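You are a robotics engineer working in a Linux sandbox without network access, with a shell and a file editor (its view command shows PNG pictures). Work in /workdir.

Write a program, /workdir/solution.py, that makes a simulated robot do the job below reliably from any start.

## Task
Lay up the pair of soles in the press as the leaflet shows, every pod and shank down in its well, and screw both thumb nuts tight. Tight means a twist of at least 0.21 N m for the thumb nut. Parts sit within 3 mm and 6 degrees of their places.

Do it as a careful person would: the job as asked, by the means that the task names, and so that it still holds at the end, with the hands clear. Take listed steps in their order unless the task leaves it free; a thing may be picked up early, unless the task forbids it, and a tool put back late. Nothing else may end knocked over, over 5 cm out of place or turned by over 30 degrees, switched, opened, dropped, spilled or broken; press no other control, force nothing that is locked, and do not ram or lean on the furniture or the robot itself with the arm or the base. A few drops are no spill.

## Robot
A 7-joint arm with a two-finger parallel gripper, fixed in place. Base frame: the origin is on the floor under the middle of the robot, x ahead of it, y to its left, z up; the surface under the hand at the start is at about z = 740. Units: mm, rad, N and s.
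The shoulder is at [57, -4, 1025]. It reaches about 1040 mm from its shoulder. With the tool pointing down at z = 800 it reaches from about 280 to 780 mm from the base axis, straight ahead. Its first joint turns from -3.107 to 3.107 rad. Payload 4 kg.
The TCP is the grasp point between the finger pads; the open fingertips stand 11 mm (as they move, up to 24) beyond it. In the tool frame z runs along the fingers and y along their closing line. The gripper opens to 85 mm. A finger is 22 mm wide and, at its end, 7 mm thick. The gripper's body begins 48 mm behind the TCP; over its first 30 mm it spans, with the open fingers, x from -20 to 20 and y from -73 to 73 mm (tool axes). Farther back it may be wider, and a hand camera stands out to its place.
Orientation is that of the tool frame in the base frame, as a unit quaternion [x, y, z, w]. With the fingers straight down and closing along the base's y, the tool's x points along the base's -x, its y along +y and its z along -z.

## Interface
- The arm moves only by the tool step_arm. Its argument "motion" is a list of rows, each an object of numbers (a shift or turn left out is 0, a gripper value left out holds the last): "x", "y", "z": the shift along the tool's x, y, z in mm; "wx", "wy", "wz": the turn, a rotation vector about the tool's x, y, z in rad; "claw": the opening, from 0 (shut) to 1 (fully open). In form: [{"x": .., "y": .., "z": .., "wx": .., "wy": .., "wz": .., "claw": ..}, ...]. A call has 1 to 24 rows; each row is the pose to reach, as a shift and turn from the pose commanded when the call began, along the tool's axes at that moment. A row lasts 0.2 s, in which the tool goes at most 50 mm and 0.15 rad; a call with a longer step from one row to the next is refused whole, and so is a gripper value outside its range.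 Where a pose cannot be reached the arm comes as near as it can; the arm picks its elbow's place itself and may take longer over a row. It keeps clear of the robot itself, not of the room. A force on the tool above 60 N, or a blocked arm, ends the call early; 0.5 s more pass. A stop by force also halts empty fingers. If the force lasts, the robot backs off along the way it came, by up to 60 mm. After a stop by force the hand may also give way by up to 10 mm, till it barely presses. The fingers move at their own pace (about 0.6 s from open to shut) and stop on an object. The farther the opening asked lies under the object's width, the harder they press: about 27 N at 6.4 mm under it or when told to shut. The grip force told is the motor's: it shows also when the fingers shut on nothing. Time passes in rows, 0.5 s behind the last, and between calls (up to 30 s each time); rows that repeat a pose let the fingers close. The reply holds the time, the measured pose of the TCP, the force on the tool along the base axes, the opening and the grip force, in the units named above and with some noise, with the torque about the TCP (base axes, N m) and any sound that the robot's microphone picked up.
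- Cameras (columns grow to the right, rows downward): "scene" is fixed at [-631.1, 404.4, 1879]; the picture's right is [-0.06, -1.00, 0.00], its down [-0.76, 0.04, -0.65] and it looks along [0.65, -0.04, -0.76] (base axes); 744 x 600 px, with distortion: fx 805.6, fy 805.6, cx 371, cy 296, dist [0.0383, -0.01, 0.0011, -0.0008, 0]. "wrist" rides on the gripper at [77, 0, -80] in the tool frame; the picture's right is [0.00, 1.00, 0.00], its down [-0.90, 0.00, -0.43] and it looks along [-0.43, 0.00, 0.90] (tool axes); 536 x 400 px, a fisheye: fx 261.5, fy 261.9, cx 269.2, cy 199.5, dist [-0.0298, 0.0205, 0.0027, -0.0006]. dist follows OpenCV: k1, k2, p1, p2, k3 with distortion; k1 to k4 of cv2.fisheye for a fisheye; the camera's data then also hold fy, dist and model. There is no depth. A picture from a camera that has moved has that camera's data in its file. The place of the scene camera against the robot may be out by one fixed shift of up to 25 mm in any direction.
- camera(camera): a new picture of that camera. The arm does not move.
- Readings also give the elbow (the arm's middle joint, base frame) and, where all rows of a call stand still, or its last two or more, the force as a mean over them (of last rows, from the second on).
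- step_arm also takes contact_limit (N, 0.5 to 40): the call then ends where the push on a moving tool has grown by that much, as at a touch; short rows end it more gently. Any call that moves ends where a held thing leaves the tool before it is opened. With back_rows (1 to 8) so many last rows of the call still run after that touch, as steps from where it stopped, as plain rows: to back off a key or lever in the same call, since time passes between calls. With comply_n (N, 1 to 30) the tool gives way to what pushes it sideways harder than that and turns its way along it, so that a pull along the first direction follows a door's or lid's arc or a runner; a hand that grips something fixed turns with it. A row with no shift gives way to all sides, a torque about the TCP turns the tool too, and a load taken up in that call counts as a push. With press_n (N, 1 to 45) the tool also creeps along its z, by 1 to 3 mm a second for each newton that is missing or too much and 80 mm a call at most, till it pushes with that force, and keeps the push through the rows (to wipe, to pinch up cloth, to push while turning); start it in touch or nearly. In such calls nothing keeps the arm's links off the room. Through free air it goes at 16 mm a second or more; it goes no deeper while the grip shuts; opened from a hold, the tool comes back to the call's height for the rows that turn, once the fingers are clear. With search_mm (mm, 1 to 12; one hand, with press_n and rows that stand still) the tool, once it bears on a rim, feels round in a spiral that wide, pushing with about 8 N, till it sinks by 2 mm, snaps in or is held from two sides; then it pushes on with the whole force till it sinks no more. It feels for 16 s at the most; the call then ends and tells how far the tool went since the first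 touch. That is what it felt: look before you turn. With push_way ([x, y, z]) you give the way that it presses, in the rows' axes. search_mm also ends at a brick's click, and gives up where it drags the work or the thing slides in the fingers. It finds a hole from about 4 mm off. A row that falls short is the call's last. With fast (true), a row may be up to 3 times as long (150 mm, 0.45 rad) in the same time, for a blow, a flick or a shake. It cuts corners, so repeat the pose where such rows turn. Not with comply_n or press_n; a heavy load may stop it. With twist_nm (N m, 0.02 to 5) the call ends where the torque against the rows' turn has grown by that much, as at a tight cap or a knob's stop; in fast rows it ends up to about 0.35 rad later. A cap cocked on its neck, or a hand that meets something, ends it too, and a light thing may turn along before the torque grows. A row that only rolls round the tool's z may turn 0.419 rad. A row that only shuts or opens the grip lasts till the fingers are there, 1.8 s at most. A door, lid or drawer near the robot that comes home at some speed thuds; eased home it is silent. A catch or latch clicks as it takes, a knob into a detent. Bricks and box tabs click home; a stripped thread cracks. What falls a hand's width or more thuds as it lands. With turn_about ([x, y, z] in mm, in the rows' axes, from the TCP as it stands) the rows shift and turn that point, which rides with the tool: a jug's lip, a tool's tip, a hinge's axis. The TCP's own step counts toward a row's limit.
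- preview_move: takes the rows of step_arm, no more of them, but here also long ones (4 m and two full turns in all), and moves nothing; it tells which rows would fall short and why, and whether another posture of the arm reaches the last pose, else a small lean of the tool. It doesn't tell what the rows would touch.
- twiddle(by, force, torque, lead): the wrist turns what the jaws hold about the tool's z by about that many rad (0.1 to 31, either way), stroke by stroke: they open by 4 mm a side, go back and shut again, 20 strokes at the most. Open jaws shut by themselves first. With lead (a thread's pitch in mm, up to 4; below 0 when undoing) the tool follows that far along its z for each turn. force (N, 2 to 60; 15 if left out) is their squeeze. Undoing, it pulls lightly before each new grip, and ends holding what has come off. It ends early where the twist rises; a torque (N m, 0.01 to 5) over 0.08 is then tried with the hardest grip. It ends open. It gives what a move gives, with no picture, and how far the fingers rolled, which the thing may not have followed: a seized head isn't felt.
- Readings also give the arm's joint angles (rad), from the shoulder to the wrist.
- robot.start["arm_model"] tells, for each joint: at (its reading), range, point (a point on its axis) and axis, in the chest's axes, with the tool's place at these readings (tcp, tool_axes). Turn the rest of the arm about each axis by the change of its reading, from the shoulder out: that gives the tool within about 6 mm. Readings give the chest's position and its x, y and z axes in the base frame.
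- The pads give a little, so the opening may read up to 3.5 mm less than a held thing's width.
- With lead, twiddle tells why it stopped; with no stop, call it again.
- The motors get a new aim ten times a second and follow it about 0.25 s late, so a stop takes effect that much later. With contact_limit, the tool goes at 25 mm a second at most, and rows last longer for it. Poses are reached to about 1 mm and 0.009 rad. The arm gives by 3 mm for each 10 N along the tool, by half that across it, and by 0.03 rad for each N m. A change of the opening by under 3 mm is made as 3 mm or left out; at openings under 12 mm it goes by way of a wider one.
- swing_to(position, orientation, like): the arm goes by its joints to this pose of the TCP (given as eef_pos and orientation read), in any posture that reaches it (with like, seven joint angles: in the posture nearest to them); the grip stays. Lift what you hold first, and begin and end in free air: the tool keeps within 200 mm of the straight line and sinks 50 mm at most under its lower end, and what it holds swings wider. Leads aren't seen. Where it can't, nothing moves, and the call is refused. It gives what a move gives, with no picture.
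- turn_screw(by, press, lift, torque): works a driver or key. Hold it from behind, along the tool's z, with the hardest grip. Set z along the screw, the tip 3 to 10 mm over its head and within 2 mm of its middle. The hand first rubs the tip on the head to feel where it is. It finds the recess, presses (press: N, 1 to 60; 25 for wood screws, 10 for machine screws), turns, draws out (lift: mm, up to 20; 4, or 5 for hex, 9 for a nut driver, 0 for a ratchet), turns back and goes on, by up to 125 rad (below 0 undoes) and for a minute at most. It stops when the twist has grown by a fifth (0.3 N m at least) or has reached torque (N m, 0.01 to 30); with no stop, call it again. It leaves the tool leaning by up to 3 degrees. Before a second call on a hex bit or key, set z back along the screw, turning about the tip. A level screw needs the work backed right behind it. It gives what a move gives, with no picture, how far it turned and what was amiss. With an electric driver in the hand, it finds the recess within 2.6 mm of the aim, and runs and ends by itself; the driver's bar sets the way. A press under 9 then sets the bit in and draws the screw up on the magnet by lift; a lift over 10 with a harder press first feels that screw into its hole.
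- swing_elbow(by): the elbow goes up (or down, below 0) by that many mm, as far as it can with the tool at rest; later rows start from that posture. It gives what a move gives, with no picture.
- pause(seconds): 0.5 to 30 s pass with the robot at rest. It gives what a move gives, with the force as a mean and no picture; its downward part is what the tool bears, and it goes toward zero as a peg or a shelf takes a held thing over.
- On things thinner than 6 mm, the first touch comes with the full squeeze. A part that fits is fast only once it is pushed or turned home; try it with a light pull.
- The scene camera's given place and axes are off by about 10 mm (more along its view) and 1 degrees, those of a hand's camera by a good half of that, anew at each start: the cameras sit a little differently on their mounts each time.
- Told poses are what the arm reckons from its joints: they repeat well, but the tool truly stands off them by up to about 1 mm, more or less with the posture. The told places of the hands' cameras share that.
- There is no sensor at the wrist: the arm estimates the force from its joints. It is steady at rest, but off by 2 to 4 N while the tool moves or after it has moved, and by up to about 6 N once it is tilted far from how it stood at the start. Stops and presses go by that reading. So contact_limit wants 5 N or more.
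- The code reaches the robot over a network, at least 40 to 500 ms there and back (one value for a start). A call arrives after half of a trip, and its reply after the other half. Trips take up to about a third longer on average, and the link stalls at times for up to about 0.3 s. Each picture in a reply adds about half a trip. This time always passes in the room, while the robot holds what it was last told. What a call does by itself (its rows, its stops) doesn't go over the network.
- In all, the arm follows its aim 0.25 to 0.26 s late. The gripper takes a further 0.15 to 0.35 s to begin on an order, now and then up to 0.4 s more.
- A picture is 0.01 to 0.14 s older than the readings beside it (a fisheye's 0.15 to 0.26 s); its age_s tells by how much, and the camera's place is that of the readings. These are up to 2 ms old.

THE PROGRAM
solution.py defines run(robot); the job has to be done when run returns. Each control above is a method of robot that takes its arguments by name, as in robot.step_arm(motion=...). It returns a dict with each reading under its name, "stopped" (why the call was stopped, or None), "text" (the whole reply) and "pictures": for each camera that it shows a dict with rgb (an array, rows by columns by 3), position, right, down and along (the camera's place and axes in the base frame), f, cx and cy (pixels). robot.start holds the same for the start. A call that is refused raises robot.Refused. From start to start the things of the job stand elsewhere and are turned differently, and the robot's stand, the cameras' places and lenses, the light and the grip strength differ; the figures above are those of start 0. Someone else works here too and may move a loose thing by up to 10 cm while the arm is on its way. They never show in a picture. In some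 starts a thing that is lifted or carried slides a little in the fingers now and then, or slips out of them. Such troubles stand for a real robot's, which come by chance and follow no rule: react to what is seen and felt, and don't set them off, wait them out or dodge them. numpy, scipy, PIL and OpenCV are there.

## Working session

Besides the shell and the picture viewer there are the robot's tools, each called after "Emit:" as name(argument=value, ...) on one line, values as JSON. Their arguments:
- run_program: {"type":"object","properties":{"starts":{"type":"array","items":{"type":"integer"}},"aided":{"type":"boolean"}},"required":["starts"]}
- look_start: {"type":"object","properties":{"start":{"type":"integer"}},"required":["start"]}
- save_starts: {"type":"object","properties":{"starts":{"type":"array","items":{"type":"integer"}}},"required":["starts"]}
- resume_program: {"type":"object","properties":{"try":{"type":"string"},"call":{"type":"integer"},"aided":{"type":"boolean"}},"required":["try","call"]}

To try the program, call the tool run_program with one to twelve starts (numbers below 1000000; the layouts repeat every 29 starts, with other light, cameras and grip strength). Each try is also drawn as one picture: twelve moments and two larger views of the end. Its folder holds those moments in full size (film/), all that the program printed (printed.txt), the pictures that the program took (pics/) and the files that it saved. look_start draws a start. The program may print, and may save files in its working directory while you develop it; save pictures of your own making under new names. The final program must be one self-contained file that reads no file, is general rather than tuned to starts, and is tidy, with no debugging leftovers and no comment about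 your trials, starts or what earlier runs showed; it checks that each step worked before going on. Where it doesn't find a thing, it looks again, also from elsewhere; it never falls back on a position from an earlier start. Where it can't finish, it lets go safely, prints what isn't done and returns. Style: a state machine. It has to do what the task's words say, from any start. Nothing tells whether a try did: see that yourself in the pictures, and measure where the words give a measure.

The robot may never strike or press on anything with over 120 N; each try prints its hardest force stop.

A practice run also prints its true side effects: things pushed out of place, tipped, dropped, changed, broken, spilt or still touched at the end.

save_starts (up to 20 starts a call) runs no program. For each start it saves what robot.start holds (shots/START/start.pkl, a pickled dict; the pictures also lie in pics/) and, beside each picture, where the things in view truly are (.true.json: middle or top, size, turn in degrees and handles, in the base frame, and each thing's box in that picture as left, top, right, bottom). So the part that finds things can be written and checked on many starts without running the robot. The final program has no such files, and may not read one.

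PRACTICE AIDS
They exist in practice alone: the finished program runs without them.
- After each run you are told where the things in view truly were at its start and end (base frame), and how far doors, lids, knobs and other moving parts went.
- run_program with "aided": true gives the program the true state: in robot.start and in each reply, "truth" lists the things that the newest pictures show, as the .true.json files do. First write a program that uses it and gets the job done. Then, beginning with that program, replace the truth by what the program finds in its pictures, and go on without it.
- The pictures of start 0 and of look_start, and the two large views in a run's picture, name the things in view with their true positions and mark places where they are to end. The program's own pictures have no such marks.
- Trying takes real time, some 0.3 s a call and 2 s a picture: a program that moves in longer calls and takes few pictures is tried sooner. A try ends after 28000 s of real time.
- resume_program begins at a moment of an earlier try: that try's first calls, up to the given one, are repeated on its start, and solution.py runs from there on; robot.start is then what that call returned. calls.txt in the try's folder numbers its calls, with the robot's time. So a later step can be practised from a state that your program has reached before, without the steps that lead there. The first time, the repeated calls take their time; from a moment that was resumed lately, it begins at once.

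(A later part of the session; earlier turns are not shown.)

Emit:
run_program(starts=[136,137,138,139,140,141,142,143,144,145,146,147])

```text
start 136: the program ran to its end; ended at 1222 s after 425 calls; force stops 0; side effects: none; picture: runs/042_start136/film.png
truly, at the start (base frame, mm): left outsole middle [621.0, 300.0, 744.0], turned -84.0 degrees; left midsole middle [492.0, -239.0, 748.0], turned -98.0 degrees; left press board middle [610.0, 522.0, 752.0], turned -89.0 degrees; yellow heel pod middle [400.0, 477.0, 745.0], turned 151.0 degrees; red ball pod middle [417.0, 545.0, 745.0], turned 129.0 degrees; green small pod middle [446.0, 608.0, 745.0], turned -128.0 degrees; green small pod middle [540.0, 640.0, 745.0], turned 37.0 degrees; white arch shank middle [396.0, 389.0, 745.0], turned -113.0 degrees; right outsole middle [653.0, -114.0, 744.0], turned -93.0 degrees; right midsole middle [594.0, 410.0, 748.0], turned -89.0 degrees; right press board middle [720.0, -361.0, 752.0], turned 94.0 degrees; yellow heel pod middle [357.0, 34.0, 745.0], turned 91.0 degrees; red ball pod middle [448.0, -392.0, 745.0], turned -161.0 degrees; green small pod middle [410.0, -341.0, 745.0], turned -31.0 degrees; green small pod middle [539.0, -319.0, 745.0], turned -94.0 degrees; white arch shank middle [457.0, -135.0, 745.0], turned -86.0 degrees
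truly, at the end (base frame, mm): left outsole middle [605.0, 150.0, 756.0], turned -90.0 degrees; left midsole middle [604.0, 150.0, 768.0], turned -90.0 degrees; left press board middle [605.0, 151.0, 789.0], turned -90.0 degrees; right outsole middle [605.0, 40.0, 756.0], turned -89.0 degrees; right midsole middle [605.0, 40.0, 768.0], turned -90.0 degrees; right press board middle [605.0, 40.0, 789.0], turned -90.0 degrees; red clamp bar middle [596.0, 94.0, 807.0], turned -90.0 degrees; thumb nut middle [596.0, 214.0, 819.0], turned -33.0 degrees; thumb nut middle [596.0, -24.0, 819.0], turned -145.0 degrees; leaflet middle [894.0, 107.0, 873.0], turned -89.0 degrees
Setback with the midsole (right): the part is not under the hand.
Done: the soles are laid up and both nuts are tight.

start 137: the program ran to its end; ended at 1085 s after 373 calls; force stops 0; side effects: none; picture: runs/042_start137/film.png
truly, at the start (base frame, mm): left outsole middle [474.0, 338.0, 744.0], turned -105.0 degrees; left midsole middle [473.0, -174.0, 748.0], turned -91.0 degrees; left press board middle [546.0, 637.0, 752.0], turned -3.0 degrees; yellow heel pod middle [272.0, 423.0, 745.0], turned -146.0 degrees; red ball pod middle [441.0, 553.0, 745.0], turned -47.0 degrees; green small pod middle [347.0, 615.0, 745.0], turned -121.0 degrees; green small pod middle [354.0, 570.0, 745.0], turned -158.0 degrees; white arch shank middle [345.0, 471.0, 745.0], turned -68.0 degrees; right outsole middle [534.0, -67.0, 744.0], turned -86.0 degrees; right midsole middle [523.0, 470.0, 748.0], turned -91.0 degrees; right press board middle [547.0, -347.0, 752.0], turned 169.0 degrees; yellow heel pod middle [317.0, -151.0, 745.0], turned -105.0 degrees; red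 ball pod middle [359.0, -313.0, 745.0], turned 59.0 degrees; green small pod middle [385.0, -381.0, 745.0], turned 179.0 degrees; green small pod middle [399.0, -253.0, 745.0], turned -130.0 degrees; white arch shank middle [291.0, -382.0, 745.0], turned -18.0 degrees
truly, at the end (base frame, mm): left outsole middle [504.0, 200.0, 756.0], turned -90.0 degrees; left midsole middle [505.0, 201.0, 768.0], turned -90.0 degrees; left press board middle [505.0, 201.0, 789.0], turned -90.0 degrees; right outsole middle [505.0, 90.0, 756.0], turned -90.0 degrees; right midsole middle [504.0, 90.0, 768.0], turned -90.0 degrees; right press board middle [504.0, 90.0, 789.0], turned -90.0 degrees; red clamp bar middle [497.0, 145.0, 807.0], turned -90.0 degrees; thumb nut middle [496.0, 26.0, 819.0], turned -135.0 degrees; thumb nut middle [496.0, 264.0, 819.0], turned -2.0 degrees; leaflet middle [792.0, 112.0, 873.0], turned -79.0 degrees
Done: the soles are laid up and both nuts are tight.

start 138: the program ran to its end; ended at 1131 s after 407 calls; force stops 0; side effects: none; picture: runs/042_start138/film.png
truly, at the start (base frame, mm): left outsole middle [512.0, 243.0, 744.0], turned 86.0 degrees; left midsole middle [592.0, -263.0, 748.0], turned -87.0 degrees; left press board middle [578.0, 496.0, 752.0], turned -93.0 degrees; yellow heel pod middle [351.0, 233.0, 745.0], turned 168.0 degrees; red ball pod middle [503.0, 574.0, 745.0], turned 93.0 degrees; green small pod middle [381.0, 491.0, 745.0], turned 167.0 degrees; green small pod middle [350.0, 580.0, 745.0], turned 81.0 degrees; white arch shank middle [395.0, 394.0, 745.0], turned -19.0 degrees; right outsole middle [528.0, -159.0, 744.0], turned -92.0 degrees; right midsole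 middle [559.0, 361.0, 748.0], turned -90.0 degrees; right press board middle [572.0, -445.0, 752.0], turned 8.0 degrees; yellow heel pod middle [369.0, -331.0, 745.0], turned -171.0 degrees; red ball pod middle [344.0, -420.0, 745.0], turned 25.0 degrees; green small pod middle [341.0, -276.0, 745.0], turned -94.0 degrees; green small pod middle [434.0, -325.0, 745.0], turned -37.0 degrees; white arch shank middle [423.0, -438.0, 745.0], turned 140.0 degrees
truly, at the end (base frame, mm): left outsole middle [505.0, 100.0, 756.0], turned -90.0 degrees; left midsole middle [503.0, 99.0, 768.0], turned -90.0 degrees; left press board middle [505.0, 100.0, 789.0], turned -90.0 degrees; right outsole middle [504.0, -10.0, 756.0], turned -90.0 degrees; right midsole middle [504.0, -11.0, 768.0], turned -90.0 degrees; right press board middle [504.0, -11.0, 789.0], turned -90.0 degrees; red clamp bar middle [495.0, 46.0, 807.0], turned 90.0 degrees; thumb nut middle [496.0, 164.0, 819.0], turned 134.0 degrees; thumb nut middle [496.0, -74.0, 819.0], turned -152.0 degrees; leaflet middle [790.0, 37.0, 873.0], turned -91.0 degrees
Setback with the yellow heel pod (right): stopped in row 15: the held thing left the tool; the commanded pose is now the measured one.
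Done: the soles are laid up and both nuts are tight.

start 139: the program ran to its end; ended at 1205 s after 434 calls; force stops 0; side effects: none; picture: runs/042_start139/film.png
truly, at the start (base frame, mm): left outsole middle [566.0, 301.0, 744.0], turned -95.0 degrees; left midsole middle [581.0, -216.0, 748.0], turned -92.0 degrees; left press board middle [610.0, 526.0, 752.0], turned -89.0 degrees; yellow heel pod middle [363.0, 450.0, 745.0], turned -34.0 degrees; red ball pod middle [440.0, 543.0, 745.0], turned -116.0 degrees; green small pod middle [493.0, 634.0, 745.0], turned 173.0 degrees; green small pod middle [402.0, 384.0, 745.0], turned -119.0 degrees; white arch shank middle [417.0, 158.0, 745.0], turned 172.0 degrees; right outsole middle [531.0, -109.0, 744.0], turned -96.0 degrees; right midsole middle [541.0, 414.0, 748.0], turned -86.0 degrees; right press board middle [669.0, -355.0, 752.0], turned -75.0 degrees; yellow heel pod middle [479.0, -303.0, 745.0], turned 7.0 degrees; red ball pod middle [331.0, -197.0, 745.0], turned 86.0 degrees; green small pod middle [382.0, -119.0, 745.0], turned -134.0 degrees; green small pod middle [507.0, -429.0, 745.0], turned -138.0 degrees; white arch shank middle [395.0, -285.0, 745.0], turned 155.0 degrees
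truly, at the end (base frame, mm): left outsole middle [554.0, 151.0, 756.0], turned -90.0 degrees; left midsole middle [553.0, 151.0, 768.0], turned -90.0 degrees; left press board middle [554.0, 151.0, 789.0], turned -90.0 degrees; right outsole middle [554.0, 40.0, 756.0], turned -90.0 degrees; right midsole middle [554.0, 41.0, 768.0], turned -90.0 degrees; right press board middle [553.0, 40.0, 789.0], turned -90.0 degrees; red clamp bar middle [546.0, 94.0, 807.0], turned 90.0 degrees; thumb nut middle [546.0, -24.0, 819.0], turned 57.0 degrees; thumb nut middle [546.0, 214.0, 819.0], turned 85.0 degrees; leaflet middle [829.0, 189.0, 873.0], turned -90.0 degrees
Setback with the shank (right): stopped in row 17: the held thing left the tool; the commanded pose is now the measured one.
Done: the soles are laid up and both nuts are tight.

start 140: the program ran to its end; ended at 1098 s after 379 calls; force stops 0; side effects: none; picture: runs/042_start140/film.png
truly, at the start (base frame, mm): left outsole middle [563.0, 205.0, 744.0], turned -83.0 degrees; left midsole middle [560.0, -324.0, 748.0], turned -91.0 degrees; left press board middle [550.0, 413.0, 752.0], turned -89.0 degrees; yellow heel pod middle [339.0, 304.0, 745.0], turned -16.0 degrees; red ball pod middle [354.0, 376.0, 745.0], turned -24.0 degrees; green small pod middle [378.0, 482.0, 745.0], turned -46.0 degrees; green small pod middle [458.0, 507.0, 745.0], turned -154.0 degrees; white arch shank middle [513.0, 508.0, 745.0], turned -21.0 degrees; right outsole middle [562.0, -209.0, 744.0], turned -95.0 degrees; right midsole middle [560.0, 314.0, 748.0], turned -89.0 degrees; right press board middle [589.0, -493.0, 752.0], turned 148.0 degrees; yellow heel pod middle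 [401.0, -322.0, 745.0], turned -111.0 degrees; red ball pod middle [444.0, -400.0, 745.0], turned 176.0 degrees; green small pod middle [374.0, -190.0, 745.0], turned 56.0 degrees; green small pod middle [361.0, -531.0, 745.0], turned 82.0 degrees; white arch shank middle [376.0, -394.0, 745.0], turned 179.0 degrees
truly, at the end (base frame, mm): left outsole middle [554.0, 51.0, 756.0], turned -90.0 degrees; left midsole middle [553.0, 49.0, 768.0], turned -90.0 degrees; left press board middle [554.0, 50.0, 789.0], turned -90.0 degrees; right outsole middle [554.0, -60.0, 756.0], turned -90.0 degrees; right midsole middle [554.0, -61.0, 768.0], turned -90.0 degrees; right press board middle [554.0, -60.0, 789.0], turned -90.0 degrees; red clamp bar middle [547.0, -6.0, 807.0], turned -90.0 degrees; thumb nut middle [546.0, 114.0, 819.0], turned 77.0 degrees; thumb nut middle [546.0, -124.0, 819.0], turned 65.0 degrees; leaflet middle [868.0, -74.0, 873.0], turned -90.0 degrees
Setback with the thumb nut (left): the part is not under the hand.
Done: the soles are laid up and both nuts are tight.

start 141: the program ran to its end; ended at 1196 s after 386 calls; force stops 0; side effects: none; picture: runs/042_start141/film.png
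truly, at the start (base frame, mm): left outsole middle [573.0, 312.0, 744.0], turned -93.0 degrees; left midsole middle [493.0, -220.0, 748.0], turned -90.0 degrees; left press board middle [403.0, 591.0, 752.0], turned 174.0 degrees; yellow heel pod middle [336.0, 328.0, 745.0], turned -88.0 degrees; red ball pod middle [311.0, 596.0, 745.0], turned 158.0 degrees; green small pod middle [269.0, 93.0, 745.0], turned 169.0 degrees; green small pod middle [299.0, 470.0, 745.0], turned -33.0 degrees; white arch shank middle [407.0, 260.0, 745.0], turned -30.0 degrees; right outsole middle [626.0, -108.0, 744.0], turned -83.0 degrees; right midsole middle [520.0, 417.0, 748.0], turned -92.0 degrees; right press board middle [515.0, -348.0, 752.0], turned 96.0 degrees; yellow heel pod middle [380.0, -445.0, 745.0], turned -103.0 degrees; red ball pod middle [396.0, -115.0, 745.0], turned 55.0 degrees; green small pod middle [361.0, 64.0, 745.0], turned 94.0 degrees; green small pod middle [267.0, -341.0, 745.0], turned 174.0 degrees; white arch shank middle [333.0, -323.0, 745.0], turned -61.0 degrees
truly, at the end (base frame, mm): left outsole middle [504.0, 150.0, 756.0], turned -90.0 degrees; left midsole middle [505.0, 151.0, 768.0], turned -90.0 degrees; left press board middle [505.0, 151.0, 789.0], turned -90.0 degrees; right outsole middle [505.0, 41.0, 756.0], turned -90.0 degrees; right midsole middle [505.0, 41.0, 768.0], turned -90.0 degrees; right press board middle [504.0, 40.0, 789.0], turned -90.0 degrees; red clamp bar middle [496.0, 94.0, 807.0], turned -90.0 degrees; thumb nut middle [496.0, 214.0, 819.0], turned 68.0 degrees; thumb nut middle [496.0, -24.0, 819.0], turned -166.0 degrees; leaflet middle [824.0, 209.0, 873.0], turned -88.0 degrees
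Done: the soles are laid up and both nuts are tight.

start 142: the program ran to its end; ended at 1281 s after 441 calls; force stops 0; side effects: none; picture: runs/042_start142/film.png
truly, at the start (base frame, mm): left outsole middle [274.0, 495.0, 744.0], turned 139.0 degrees; left midsole middle [673.0, 164.0, 748.0], turned -39.0 degrees; left press board middle [130.0, 717.0, 752.0], turned 169.0 degrees; yellow heel pod middle [150.0, 397.0, 745.0], turned 142.0 degrees; red ball pod middle [79.0, 548.0, 745.0], turned -133.0 degrees; green small pod middle [125.0, 464.0, 745.0], turned 120.0 degrees; green small pod middle [212.0, 302.0, 745.0], turned 28.0 degrees; white arch shank middle [61.0, 465.0, 745.0], turned 61.0 degrees; right outsole middle [575.0, 222.0, 744.0], turned -48.0 degrees; right midsole middle [231.0, 599.0, 748.0], turned -46.0 degrees; right press board middle [762.0, -6.0, 752.0], turned -172.0 degrees; yellow heel pod middle [471.0, 40.0, 745.0], turned -58.0 degrees; red ball pod middle [639.0, -136.0, 745.0], turned 14.0 degrees; green small pod middle [438.0, 150.0, 745.0], turned 50.0 degrees; green small pod middle [500.0, -12.0, 745.0], turned -112.0 degrees; white arch shank middle [592.0, -24.0, 745.0], turned -137.0 degrees
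truly, at the end (base frame, mm): left outsole middle [391.0, 392.0, 756.0], turned -45.0 degrees; left midsole middle [391.0, 391.0, 768.0], turned -45.0 degrees; left press board middle [391.0, 392.0, 789.0], turned -45.0 degrees; right outsole middle [469.0, 314.0, 756.0], turned -45.0 degrees; right midsole middle [469.0, 314.0, 768.0], turned -45.0 degrees; right press board middle [469.0, 313.0, 789.0], turned -45.0 degrees; red clamp bar middle [426.0, 347.0, 807.0], turned -45.0 degrees; thumb nut middle [341.0, 431.0, 819.0], turned 93.0 degrees; thumb nut middle [509.0, 263.0, 819.0], turned -42.0 degrees; leaflet middle [737.0, 476.0, 873.0], turned -49.0 degrees
Setback with the outsole (left): the part is not under the hand.
Setback with the midsole (right): the part has tipped in the fingers.
Setback with the midsole (right): stopped in row 10: the held thing left the tool; the commanded pose is now the measured one.
Done: the soles are laid up and both nuts are tight.

start 143: the program ran to its end; ended at 1210 s after 438 calls; force stops 0; side effects: none; picture: runs/042_start143/film.png
truly, at the start (base frame, mm): left outsole middle [645.0, 306.0, 744.0], turned -94.0 degrees; left midsole middle [771.0, -232.0, 748.0], turned -105.0 degrees; left press board middle [682.0, 520.0, 752.0], turned -89.0 degrees; yellow heel pod middle [478.0, 336.0, 745.0], turned -55.0 degrees; red ball pod middle [440.0, 548.0, 745.0], turned -92.0 degrees; green small pod middle [548.0, 640.0, 745.0], turned -127.0 degrees; green small pod middle [710.0, 620.0, 745.0], turned 122.0 degrees; white arch shank middle [450.0, 466.0, 745.0], turned -73.0 degrees; right outsole middle [688.0, -105.0, 744.0], turned -91.0 degrees; right midsole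 middle [660.0, 414.0, 748.0], turned -89.0 degrees; right press board middle [649.0, -403.0, 752.0], turned 84.0 degrees; yellow heel pod middle [513.0, -303.0, 745.0], turned -116.0 degrees; red ball pod middle [429.0, -217.0, 745.0], turned 66.0 degrees; green small pod middle [468.0, -101.0, 745.0], turned 46.0 degrees; green small pod middle [433.0, -34.0, 745.0], turned 168.0 degrees; white arch shank middle [457.0, -383.0, 745.0], turned 178.0 degrees
truly, at the end (base frame, mm): left outsole middle [654.0, 150.0, 756.0], turned -90.0 degrees; left midsole middle [655.0, 149.0, 768.0], turned -90.0 degrees; left press board middle [654.0, 150.0, 789.0], turned -90.0 degrees; right outsole middle [654.0, 40.0, 756.0], turned -90.0 degrees; right midsole middle [654.0, 39.0, 768.0], turned -90.0 degrees; right press board middle [654.0, 39.0, 789.0], turned -90.0 degrees; red clamp bar middle [647.0, 95.0, 807.0], turned -90.0 degrees; thumb nut middle [646.0, 214.0, 819.0], turned 19.0 degrees; thumb nut middle [646.0, -24.0, 819.0], turned 129.0 degrees; leaflet middle [897.0, 181.0, 873.0], turned -91.0 degrees
Setback with the outsole (right): stopped in row 18: the held thing left the tool; the commanded pose is now the measured one.
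Done: the soles are laid up and both nuts are tight.

start 144: the program ran to its end; ended at 1366 s after 458 calls; force stops 0; side effects: none; picture: runs/042_start144/film.png
truly, at the start (base frame, mm): left outsole middle [606.0, 311.0, 744.0], turned -86.0 degrees; left midsole middle [654.0, -220.0, 748.0], turned -90.0 degrees; left press board middle [699.0, 512.0, 752.0], turned -89.0 degrees; yellow heel pod middle [503.0, 514.0, 745.0], turned 155.0 degrees; red ball pod middle [445.0, 480.0, 745.0], turned -12.0 degrees; green small pod middle [697.0, 599.0, 745.0], turned -135.0 degrees; green small pod middle [537.0, 647.0, 745.0], turned -38.0 degrees; white arch shank middle [457.0, 405.0, 745.0], turned -57.0 degrees; right outsole middle [639.0, -110.0, 744.0], turned -97.0 degrees; right midsole middle [660.0, 414.0, 748.0], turned -89.0 degrees; right press board middle [692.0, -376.0, 752.0], turned -121.0 degrees; yellow heel pod middle [452.0, -172.0, 745.0], turned -112.0 degrees; red ball pod middle [495.0, -113.0, 745.0], turned 86.0 degrees; green small pod middle [494.0, -236.0, 745.0], turned 151.0 degrees; green small pod middle [544.0, -338.0, 745.0], turned 23.0 degrees; white arch shank middle [479.0, -363.0, 745.0], turned 6.0 degrees
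truly, at the end (base frame, mm): left outsole middle [655.0, 150.0, 756.0], turned -90.0 degrees; left midsole middle [655.0, 151.0, 768.0], turned -90.0 degrees; left press board middle [655.0, 150.0, 789.0], turned -90.0 degrees; right outsole middle [654.0, 40.0, 756.0], turned -90.0 degrees; right midsole middle [655.0, 41.0, 768.0], turned -90.0 degrees; right press board middle [655.0, 40.0, 789.0], turned -90.0 degrees; red clamp bar middle [646.0, 96.0, 807.0], turned -90.0 degrees; thumb nut middle [646.0, 214.0, 819.0], turned 103.0 degrees; thumb nut middle [646.0, -24.0, 819.0], turned 89.0 degrees; leaflet middle [922.0, -24.0, 873.0], turned -100.0 degrees
Setback with the shank (right): stopped in row 8: the held thing left the tool; the commanded pose is now the measured one.
Setback with the green small pod (right): stopped in row 19: the held thing left the tool; the commanded pose is now the measured one.
Setback with the green small pod (right): the part is not under the hand.
Setback with the press board (left): stopped in row 12: the held thing left the tool; the commanded pose is now the measured one.
Done: the soles are laid up and both nuts are tight.

start 145: the program ran to its end; ended at 1242 s after 393 calls; force stops 0; side effects: none; picture: runs/042_start145/film.png
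truly, at the start (base frame, mm): left outsole middle [288.0, 581.0, 744.0], turned -45.0 degrees; left midsole middle [662.0, 229.0, 748.0], turned -45.0 degrees; left press board middle [141.0, 810.0, 752.0], turned -40.0 degrees; yellow heel pod middle [34.0, 524.0, 745.0], turned -134.0 degrees; red ball pod middle [131.0, 456.0, 745.0], turned 34.0 degrees; green small pod middle [-90.0, 656.0, 745.0], turned 18.0 degrees; green small pod middle [7.0, 583.0, 745.0], turned -65.0 degrees; white arch shank middle [41.0, 631.0, 745.0], turned -162.0 degrees; right outsole middle [599.0, 312.0, 744.0], turned -47.0 degrees; right midsole middle [240.0, 705.0, 748.0], turned -60.0 degrees; right press board middle [776.0, 159.0, 752.0], turned -35.0 degrees; yellow heel pod middle [425.0, 153.0, 745.0], turned 96.0 degrees; red ball pod middle [579.0, 37.0, 745.0], turned -38.0 degrees; green small pod middle [489.0, 132.0, 745.0], turned 27.0 degrees; green small pod middle [508.0, 88.0, 745.0], turned -53.0 degrees; white arch shank middle [729.0, -28.0, 745.0], turned -9.0 degrees
truly, at the end (base frame, mm): left outsole middle [392.0, 463.0, 756.0], turned -45.0 degrees; left midsole middle [392.0, 463.0, 768.0], turned -45.0 degrees; left press board middle [392.0, 463.0, 789.0], turned -45.0 degrees; right outsole middle [469.0, 386.0, 756.0], turned -45.0 degrees; right midsole middle [469.0, 385.0, 768.0], turned -45.0 degrees; right press board middle [469.0, 384.0, 789.0], turned -45.0 degrees; red clamp bar middle [426.0, 419.0, 807.0], turned -45.0 degrees; thumb nut middle [341.0, 502.0, 819.0], turned -4.0 degrees; thumb nut middle [509.0, 334.0, 819.0], turned -168.0 degrees; leaflet middle [702.0, 545.0, 873.0], turned -44.0 degrees
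Setback with the midsole (right): the part is not under the hand.
Done: the soles are laid up and both nuts are tight.

start 146: the program ran to its end; ended at 1170 s after 395 calls; force stops 0; side effects: none; picture: runs/042_start146/film.png
truly, at the start (base frame, mm): left outsole middle [293.0, 565.0, 744.0], turned -43.0 degrees; left midsole middle [660.0, 202.0, 748.0], turned -46.0 degrees; left press board middle [68.0, 756.0, 752.0], turned -162.0 degrees; yellow heel pod middle [117.0, 460.0, 745.0], turned -50.0 degrees; red ball pod middle [123.0, 390.0, 745.0], turned 39.0 degrees; green small pod middle [58.0, 482.0, 745.0], turned 93.0 degrees; green small pod middle [4.0, 518.0, 745.0], turned 111.0 degrees; white arch shank middle [85.0, 522.0, 745.0], turned 47.0 degrees; right outsole middle [581.0, 287.0, 744.0], turned -54.0 degrees; right midsole middle [213.0, 637.0, 748.0], turned -44.0 degrees; right press board middle [755.0, 52.0, 752.0], turned -148.0 degrees; yellow heel pod middle [476.0, 132.0, 745.0], turned 126.0 degrees; red ball pod middle [597.0, 62.0, 745.0], turned 142.0 degrees; green small pod middle [694.0, -76.0, 745.0], turned 93.0 degrees; green small pod middle [533.0, 50.0, 745.0], turned -110.0 degrees; white arch shank middle [598.0, -38.0, 745.0], turned -51.0 degrees
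truly, at the end (base frame, mm): left outsole middle [392.0, 462.0, 756.0], turned -45.0 degrees; left midsole middle [391.0, 462.0, 768.0], turned -45.0 degrees; left press board middle [391.0, 463.0, 789.0], turned -45.0 degrees; right outsole middle [468.0, 385.0, 756.0], turned -45.0 degrees; right midsole middle [468.0, 385.0, 768.0], turned -45.0 degrees; right press board middle [469.0, 385.0, 789.0], turned -45.0 degrees; red clamp bar middle [424.0, 418.0, 807.0], turned 135.0 degrees; thumb nut middle [341.0, 502.0, 819.0], turned 128.0 degrees; thumb nut middle [509.0, 334.0, 819.0], turned 89.0 degrees; leaflet middle [635.0, 607.0, 873.0], turned -48.0 degrees
Setback with the outsole (left): the part is not under the hand.
Done: the soles are laid up and both nuts are tight.

start 147: the program ran to its end; ended at 1305 s after 439 calls; force stops 0; side effects: none; picture: runs/042_start147/film.png
truly, at the start (base frame, mm): left outsole middle [325.0, 533.0, 744.0], turned -43.0 degrees; left midsole middle [727.0, 184.0, 748.0], turned -45.0 degrees; left press board middle [136.0, 748.0, 752.0], turned 112.0 degrees; yellow heel pod middle [160.0, 422.0, 745.0], turned -75.0 degrees; red ball pod middle [101.0, 461.0, 745.0], turned -56.0 degrees; green small pod middle [23.0, 542.0, 745.0], turned 157.0 degrees; green small pod middle [41.0, 599.0, 745.0], turned -3.0 degrees; white arch shank middle [114.0, 538.0, 745.0], turned 136.0 degrees; right outsole middle [616.0, 247.0, 744.0], turned -47.0 degrees; right midsole middle [237.0, 637.0, 748.0], turned 127.0 degrees; right press board middle [880.0, 126.0, 752.0], turned 100.0 degrees; yellow heel pod middle [500.0, 91.0, 745.0], turned -79.0 degrees; red ball pod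 middle [757.0, -82.0, 745.0], turned 104.0 degrees; green small pod middle [492.0, 171.0, 745.0], turned -12.0 degrees; green small pod middle [610.0, -56.0, 745.0], turned 58.0 degrees; white arch shank middle [534.0, 42.0, 745.0], turned -53.0 degrees
truly, at the end (base frame, mm): left outsole middle [427.0, 428.0, 756.0], turned -45.0 degrees; left midsole middle [427.0, 428.0, 768.0], turned -45.0 degrees; left press board middle [426.0, 428.0, 789.0], turned -45.0 degrees; right outsole middle [505.0, 350.0, 756.0], turned -44.0 degrees; right midsole middle [506.0, 350.0, 768.0], turned -45.0 degrees; right press board middle [505.0, 350.0, 789.0], turned -44.0 degrees; red clamp bar middle [459.0, 383.0, 807.0], turned -45.0 degrees; thumb nut middle [376.0, 467.0, 819.0], turned -78.0 degrees; thumb nut middle [544.0, 299.0, 819.0], turned 114.0 degrees; leaflet middle [625.0, 574.0, 873.0], turned -44.0 degrees
Setback with the midsole (left): stopped in row 12: the held thing left the tool; the commanded pose is now the measured one.
Done: the soles are laid up and both nuts are tight.
```

```bash
cd /workdir && ls runs/042_start144 runs/042_start144/film && ls runs/042_start144/pics | tail -5 && tail -22 runs/042_start144/calls.txt | cut -c1-420
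```

```text
runs/042_start144:
calls.txt
film
film.png
pics
printed.txt
solution.py

runs/042_start144/film:
00_0s.png
01_36s.png
02_81s.png
03_139s.png
04_202s.png
05_282s.png
06_394s.png
07_544s.png
08_713s.png
09_938s.png
10_1166s.png
11_1366s.png
483_wrist.png
485_wrist.json
485_wrist.png
496_wrist.json
496_wrist.png
437 1167.8 s step_arm
438 1220.8 s twiddle
439 1222.6 s step_arm
440 1222.8 s camera
441 1228.7 s step_arm
442 1230.0 s step_arm
443 1232.3 s step_arm
444 1260.3 s twiddle
445 1262.1 s step_arm
446 1265.2 s step_arm
447 1267.5 s step_arm
448 1298.0 s twiddle
449 1299.8 s step_arm
450 1302.9 s step_arm
451 1305.2 s step_arm
452 1341.7 s twiddle
453 1343.5 s step_arm
454 1346.6 s step_arm
455 1349.0 s step_arm
456 1361.6 s twiddle
457 1363.4 s step_arm
458 1366.3 s step_arm
```

View /workdir/runs/042_start144/film.png

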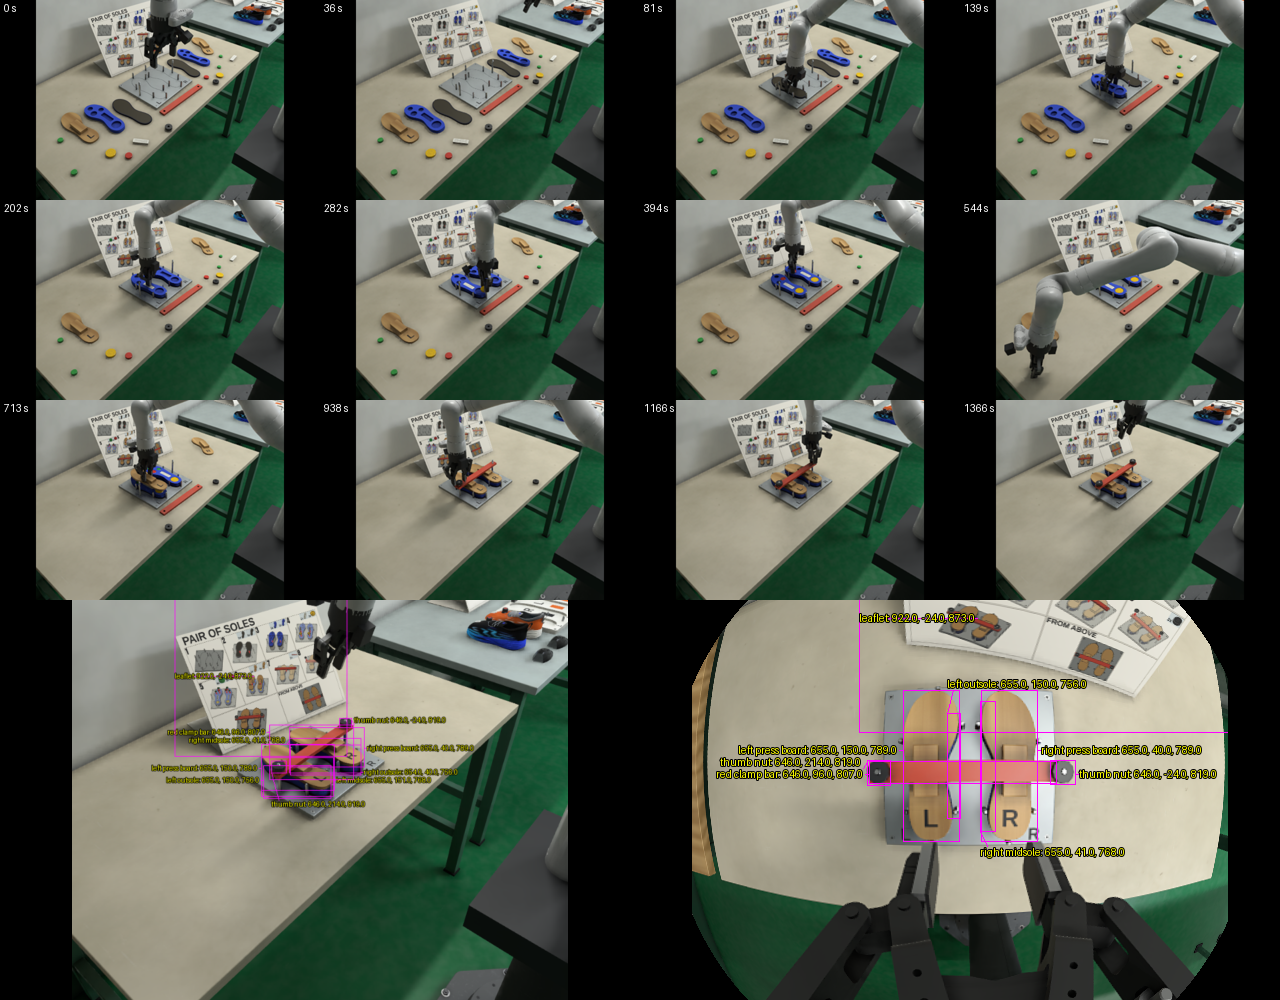

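```bash
cd /workdir && cat > tmp/wells.py <<'E'
import sys,glob,cv2,numpy as np
tiles=[]
for d in sorted(glob.glob(f'runs/{sys.argv[1]}_*')):
    rows=[]
    for f in sorted(glob.glob(d+'/pics/*_wrist.png')):
        im=cv2.imread(f); l=np.log(im.astype(np.float32)+6)
        blue=(l[...,0]-l[...,2]>0.6)&(im[...,0]>60)
        rows.append((f,blue[60:330,110:430].sum()))
    top=np.percentile([n for _,n in rows],90)
    f=[f for f,n in rows if n>0.72*top][-1]
    im=cv2.imread(f)[30:340,80:460].copy()
    cv2.putText(im,d[-3:]+' '+f.split('/')[-1][:3],(5,18),0,0.55,(0,0,255),2)
    tiles.append(im)
while len(tiles)%4: tiles.append(tiles[0]*0)
cv2.imwrite('tmp/wells.png',np.vstack([np.hstack(tiles[i:i+4]) for i in range(0,len(tiles),4)]))
E
python tmp/wells.py 042; for d in runs/042_*; do echo $d $(grep -c twiddle $d/calls.txt) $(grep -i "force" $d/printed.txt | head -2); done
```

```text
runs/042_start136 10
runs/042_start137 10
runs/042_start138 11
runs/042_start139 10
runs/042_start140 10
runs/042_start141 10
runs/042_start142 10
runs/042_start143 10
runs/042_start144 11
runs/042_start145 10
runs/042_start146 10
runs/042_start147 10
```

View /workdir/tmp/wells.png

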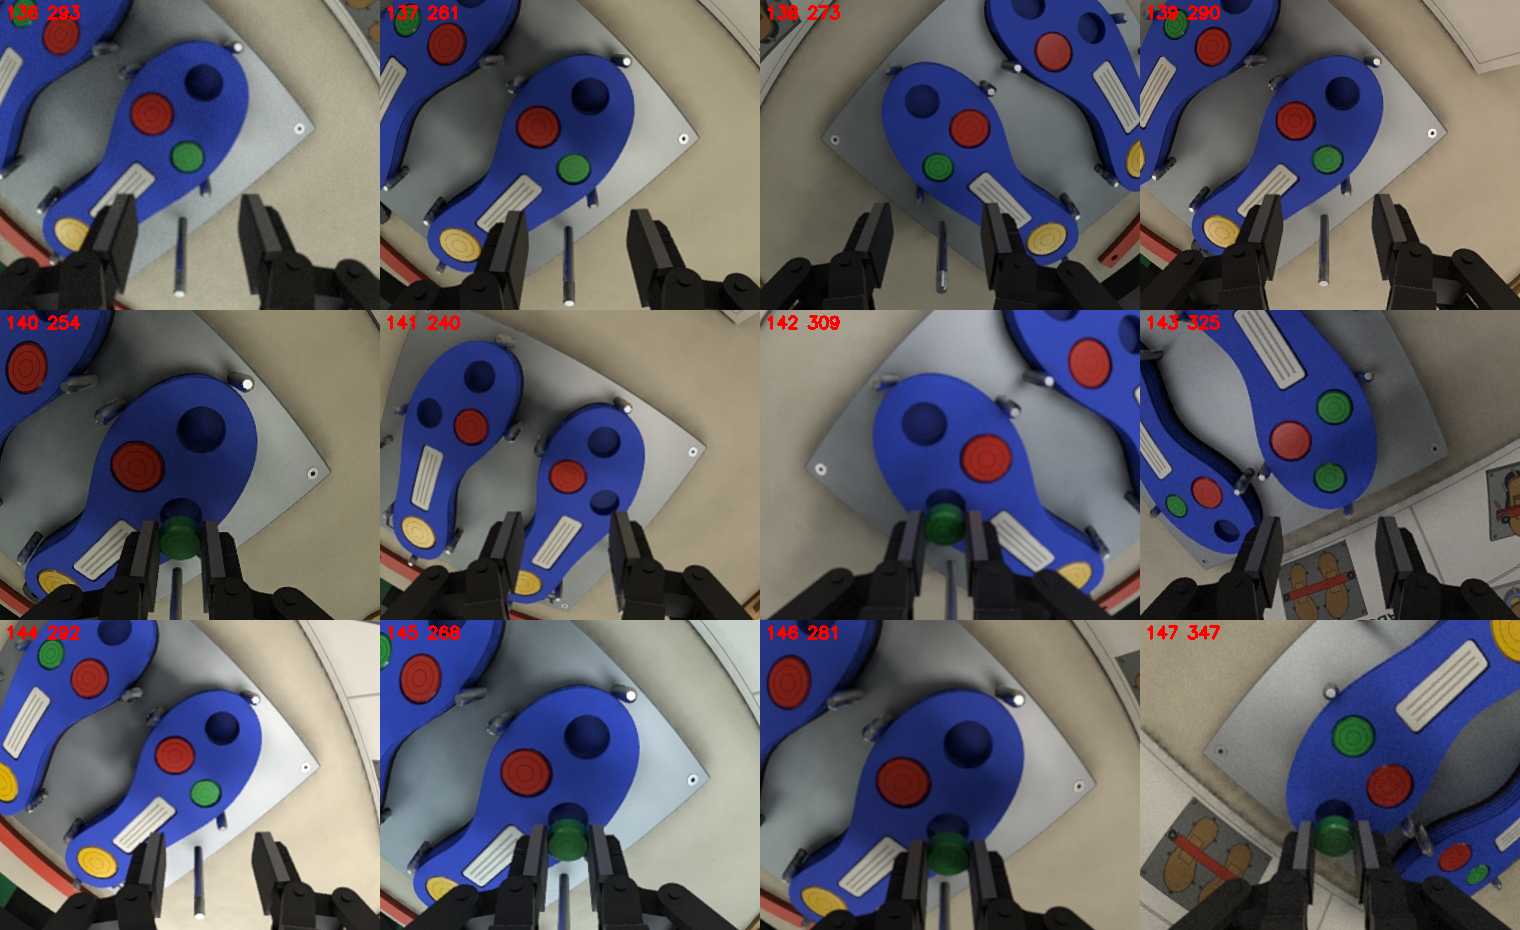

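```bash
cd /workdir && cat > tmp/wells.py <<'E'
import sys,glob,cv2,numpy as np
tiles=[]
for d in sorted(glob.glob(f'runs/{sys.argv[1]}_*')):
    rows=[]
    for f in sorted(glob.glob(d+'/pics/*_wrist.png')):
        im=cv2.imread(f); l=np.log(cv2.GaussianBlur(im,(0,0),1.5).astype(np.float32)+6)
        blue=(l[...,0]-l[...,2]>0.5)
        green=(l[...,1]-l[...,2]>0.3)&(l[...,1]-l[...,0]>0.1)
        if blue[140:240,220:320].sum()>1200 and green[160:215,240:300].sum()>200: rows.append(f)
    f=rows[-1]
    im=cv2.imread(f)[0:330,60:480].copy()
    cv2.putText(im,d[-3:]+' '+f.split('/')[-1][:3],(5,320),0,0.55,(0,0,255),2)
    tiles.append(im)
while len(tiles)%4: tiles.append(tiles[0]*0)
cv2.imwrite('tmp/wells.png',np.vstack([np.hstack(tiles[i:i+4]) for i in range(0,len(tiles),4)]))
E
python tmp/wells.py 042
```

```text
(no output)
```

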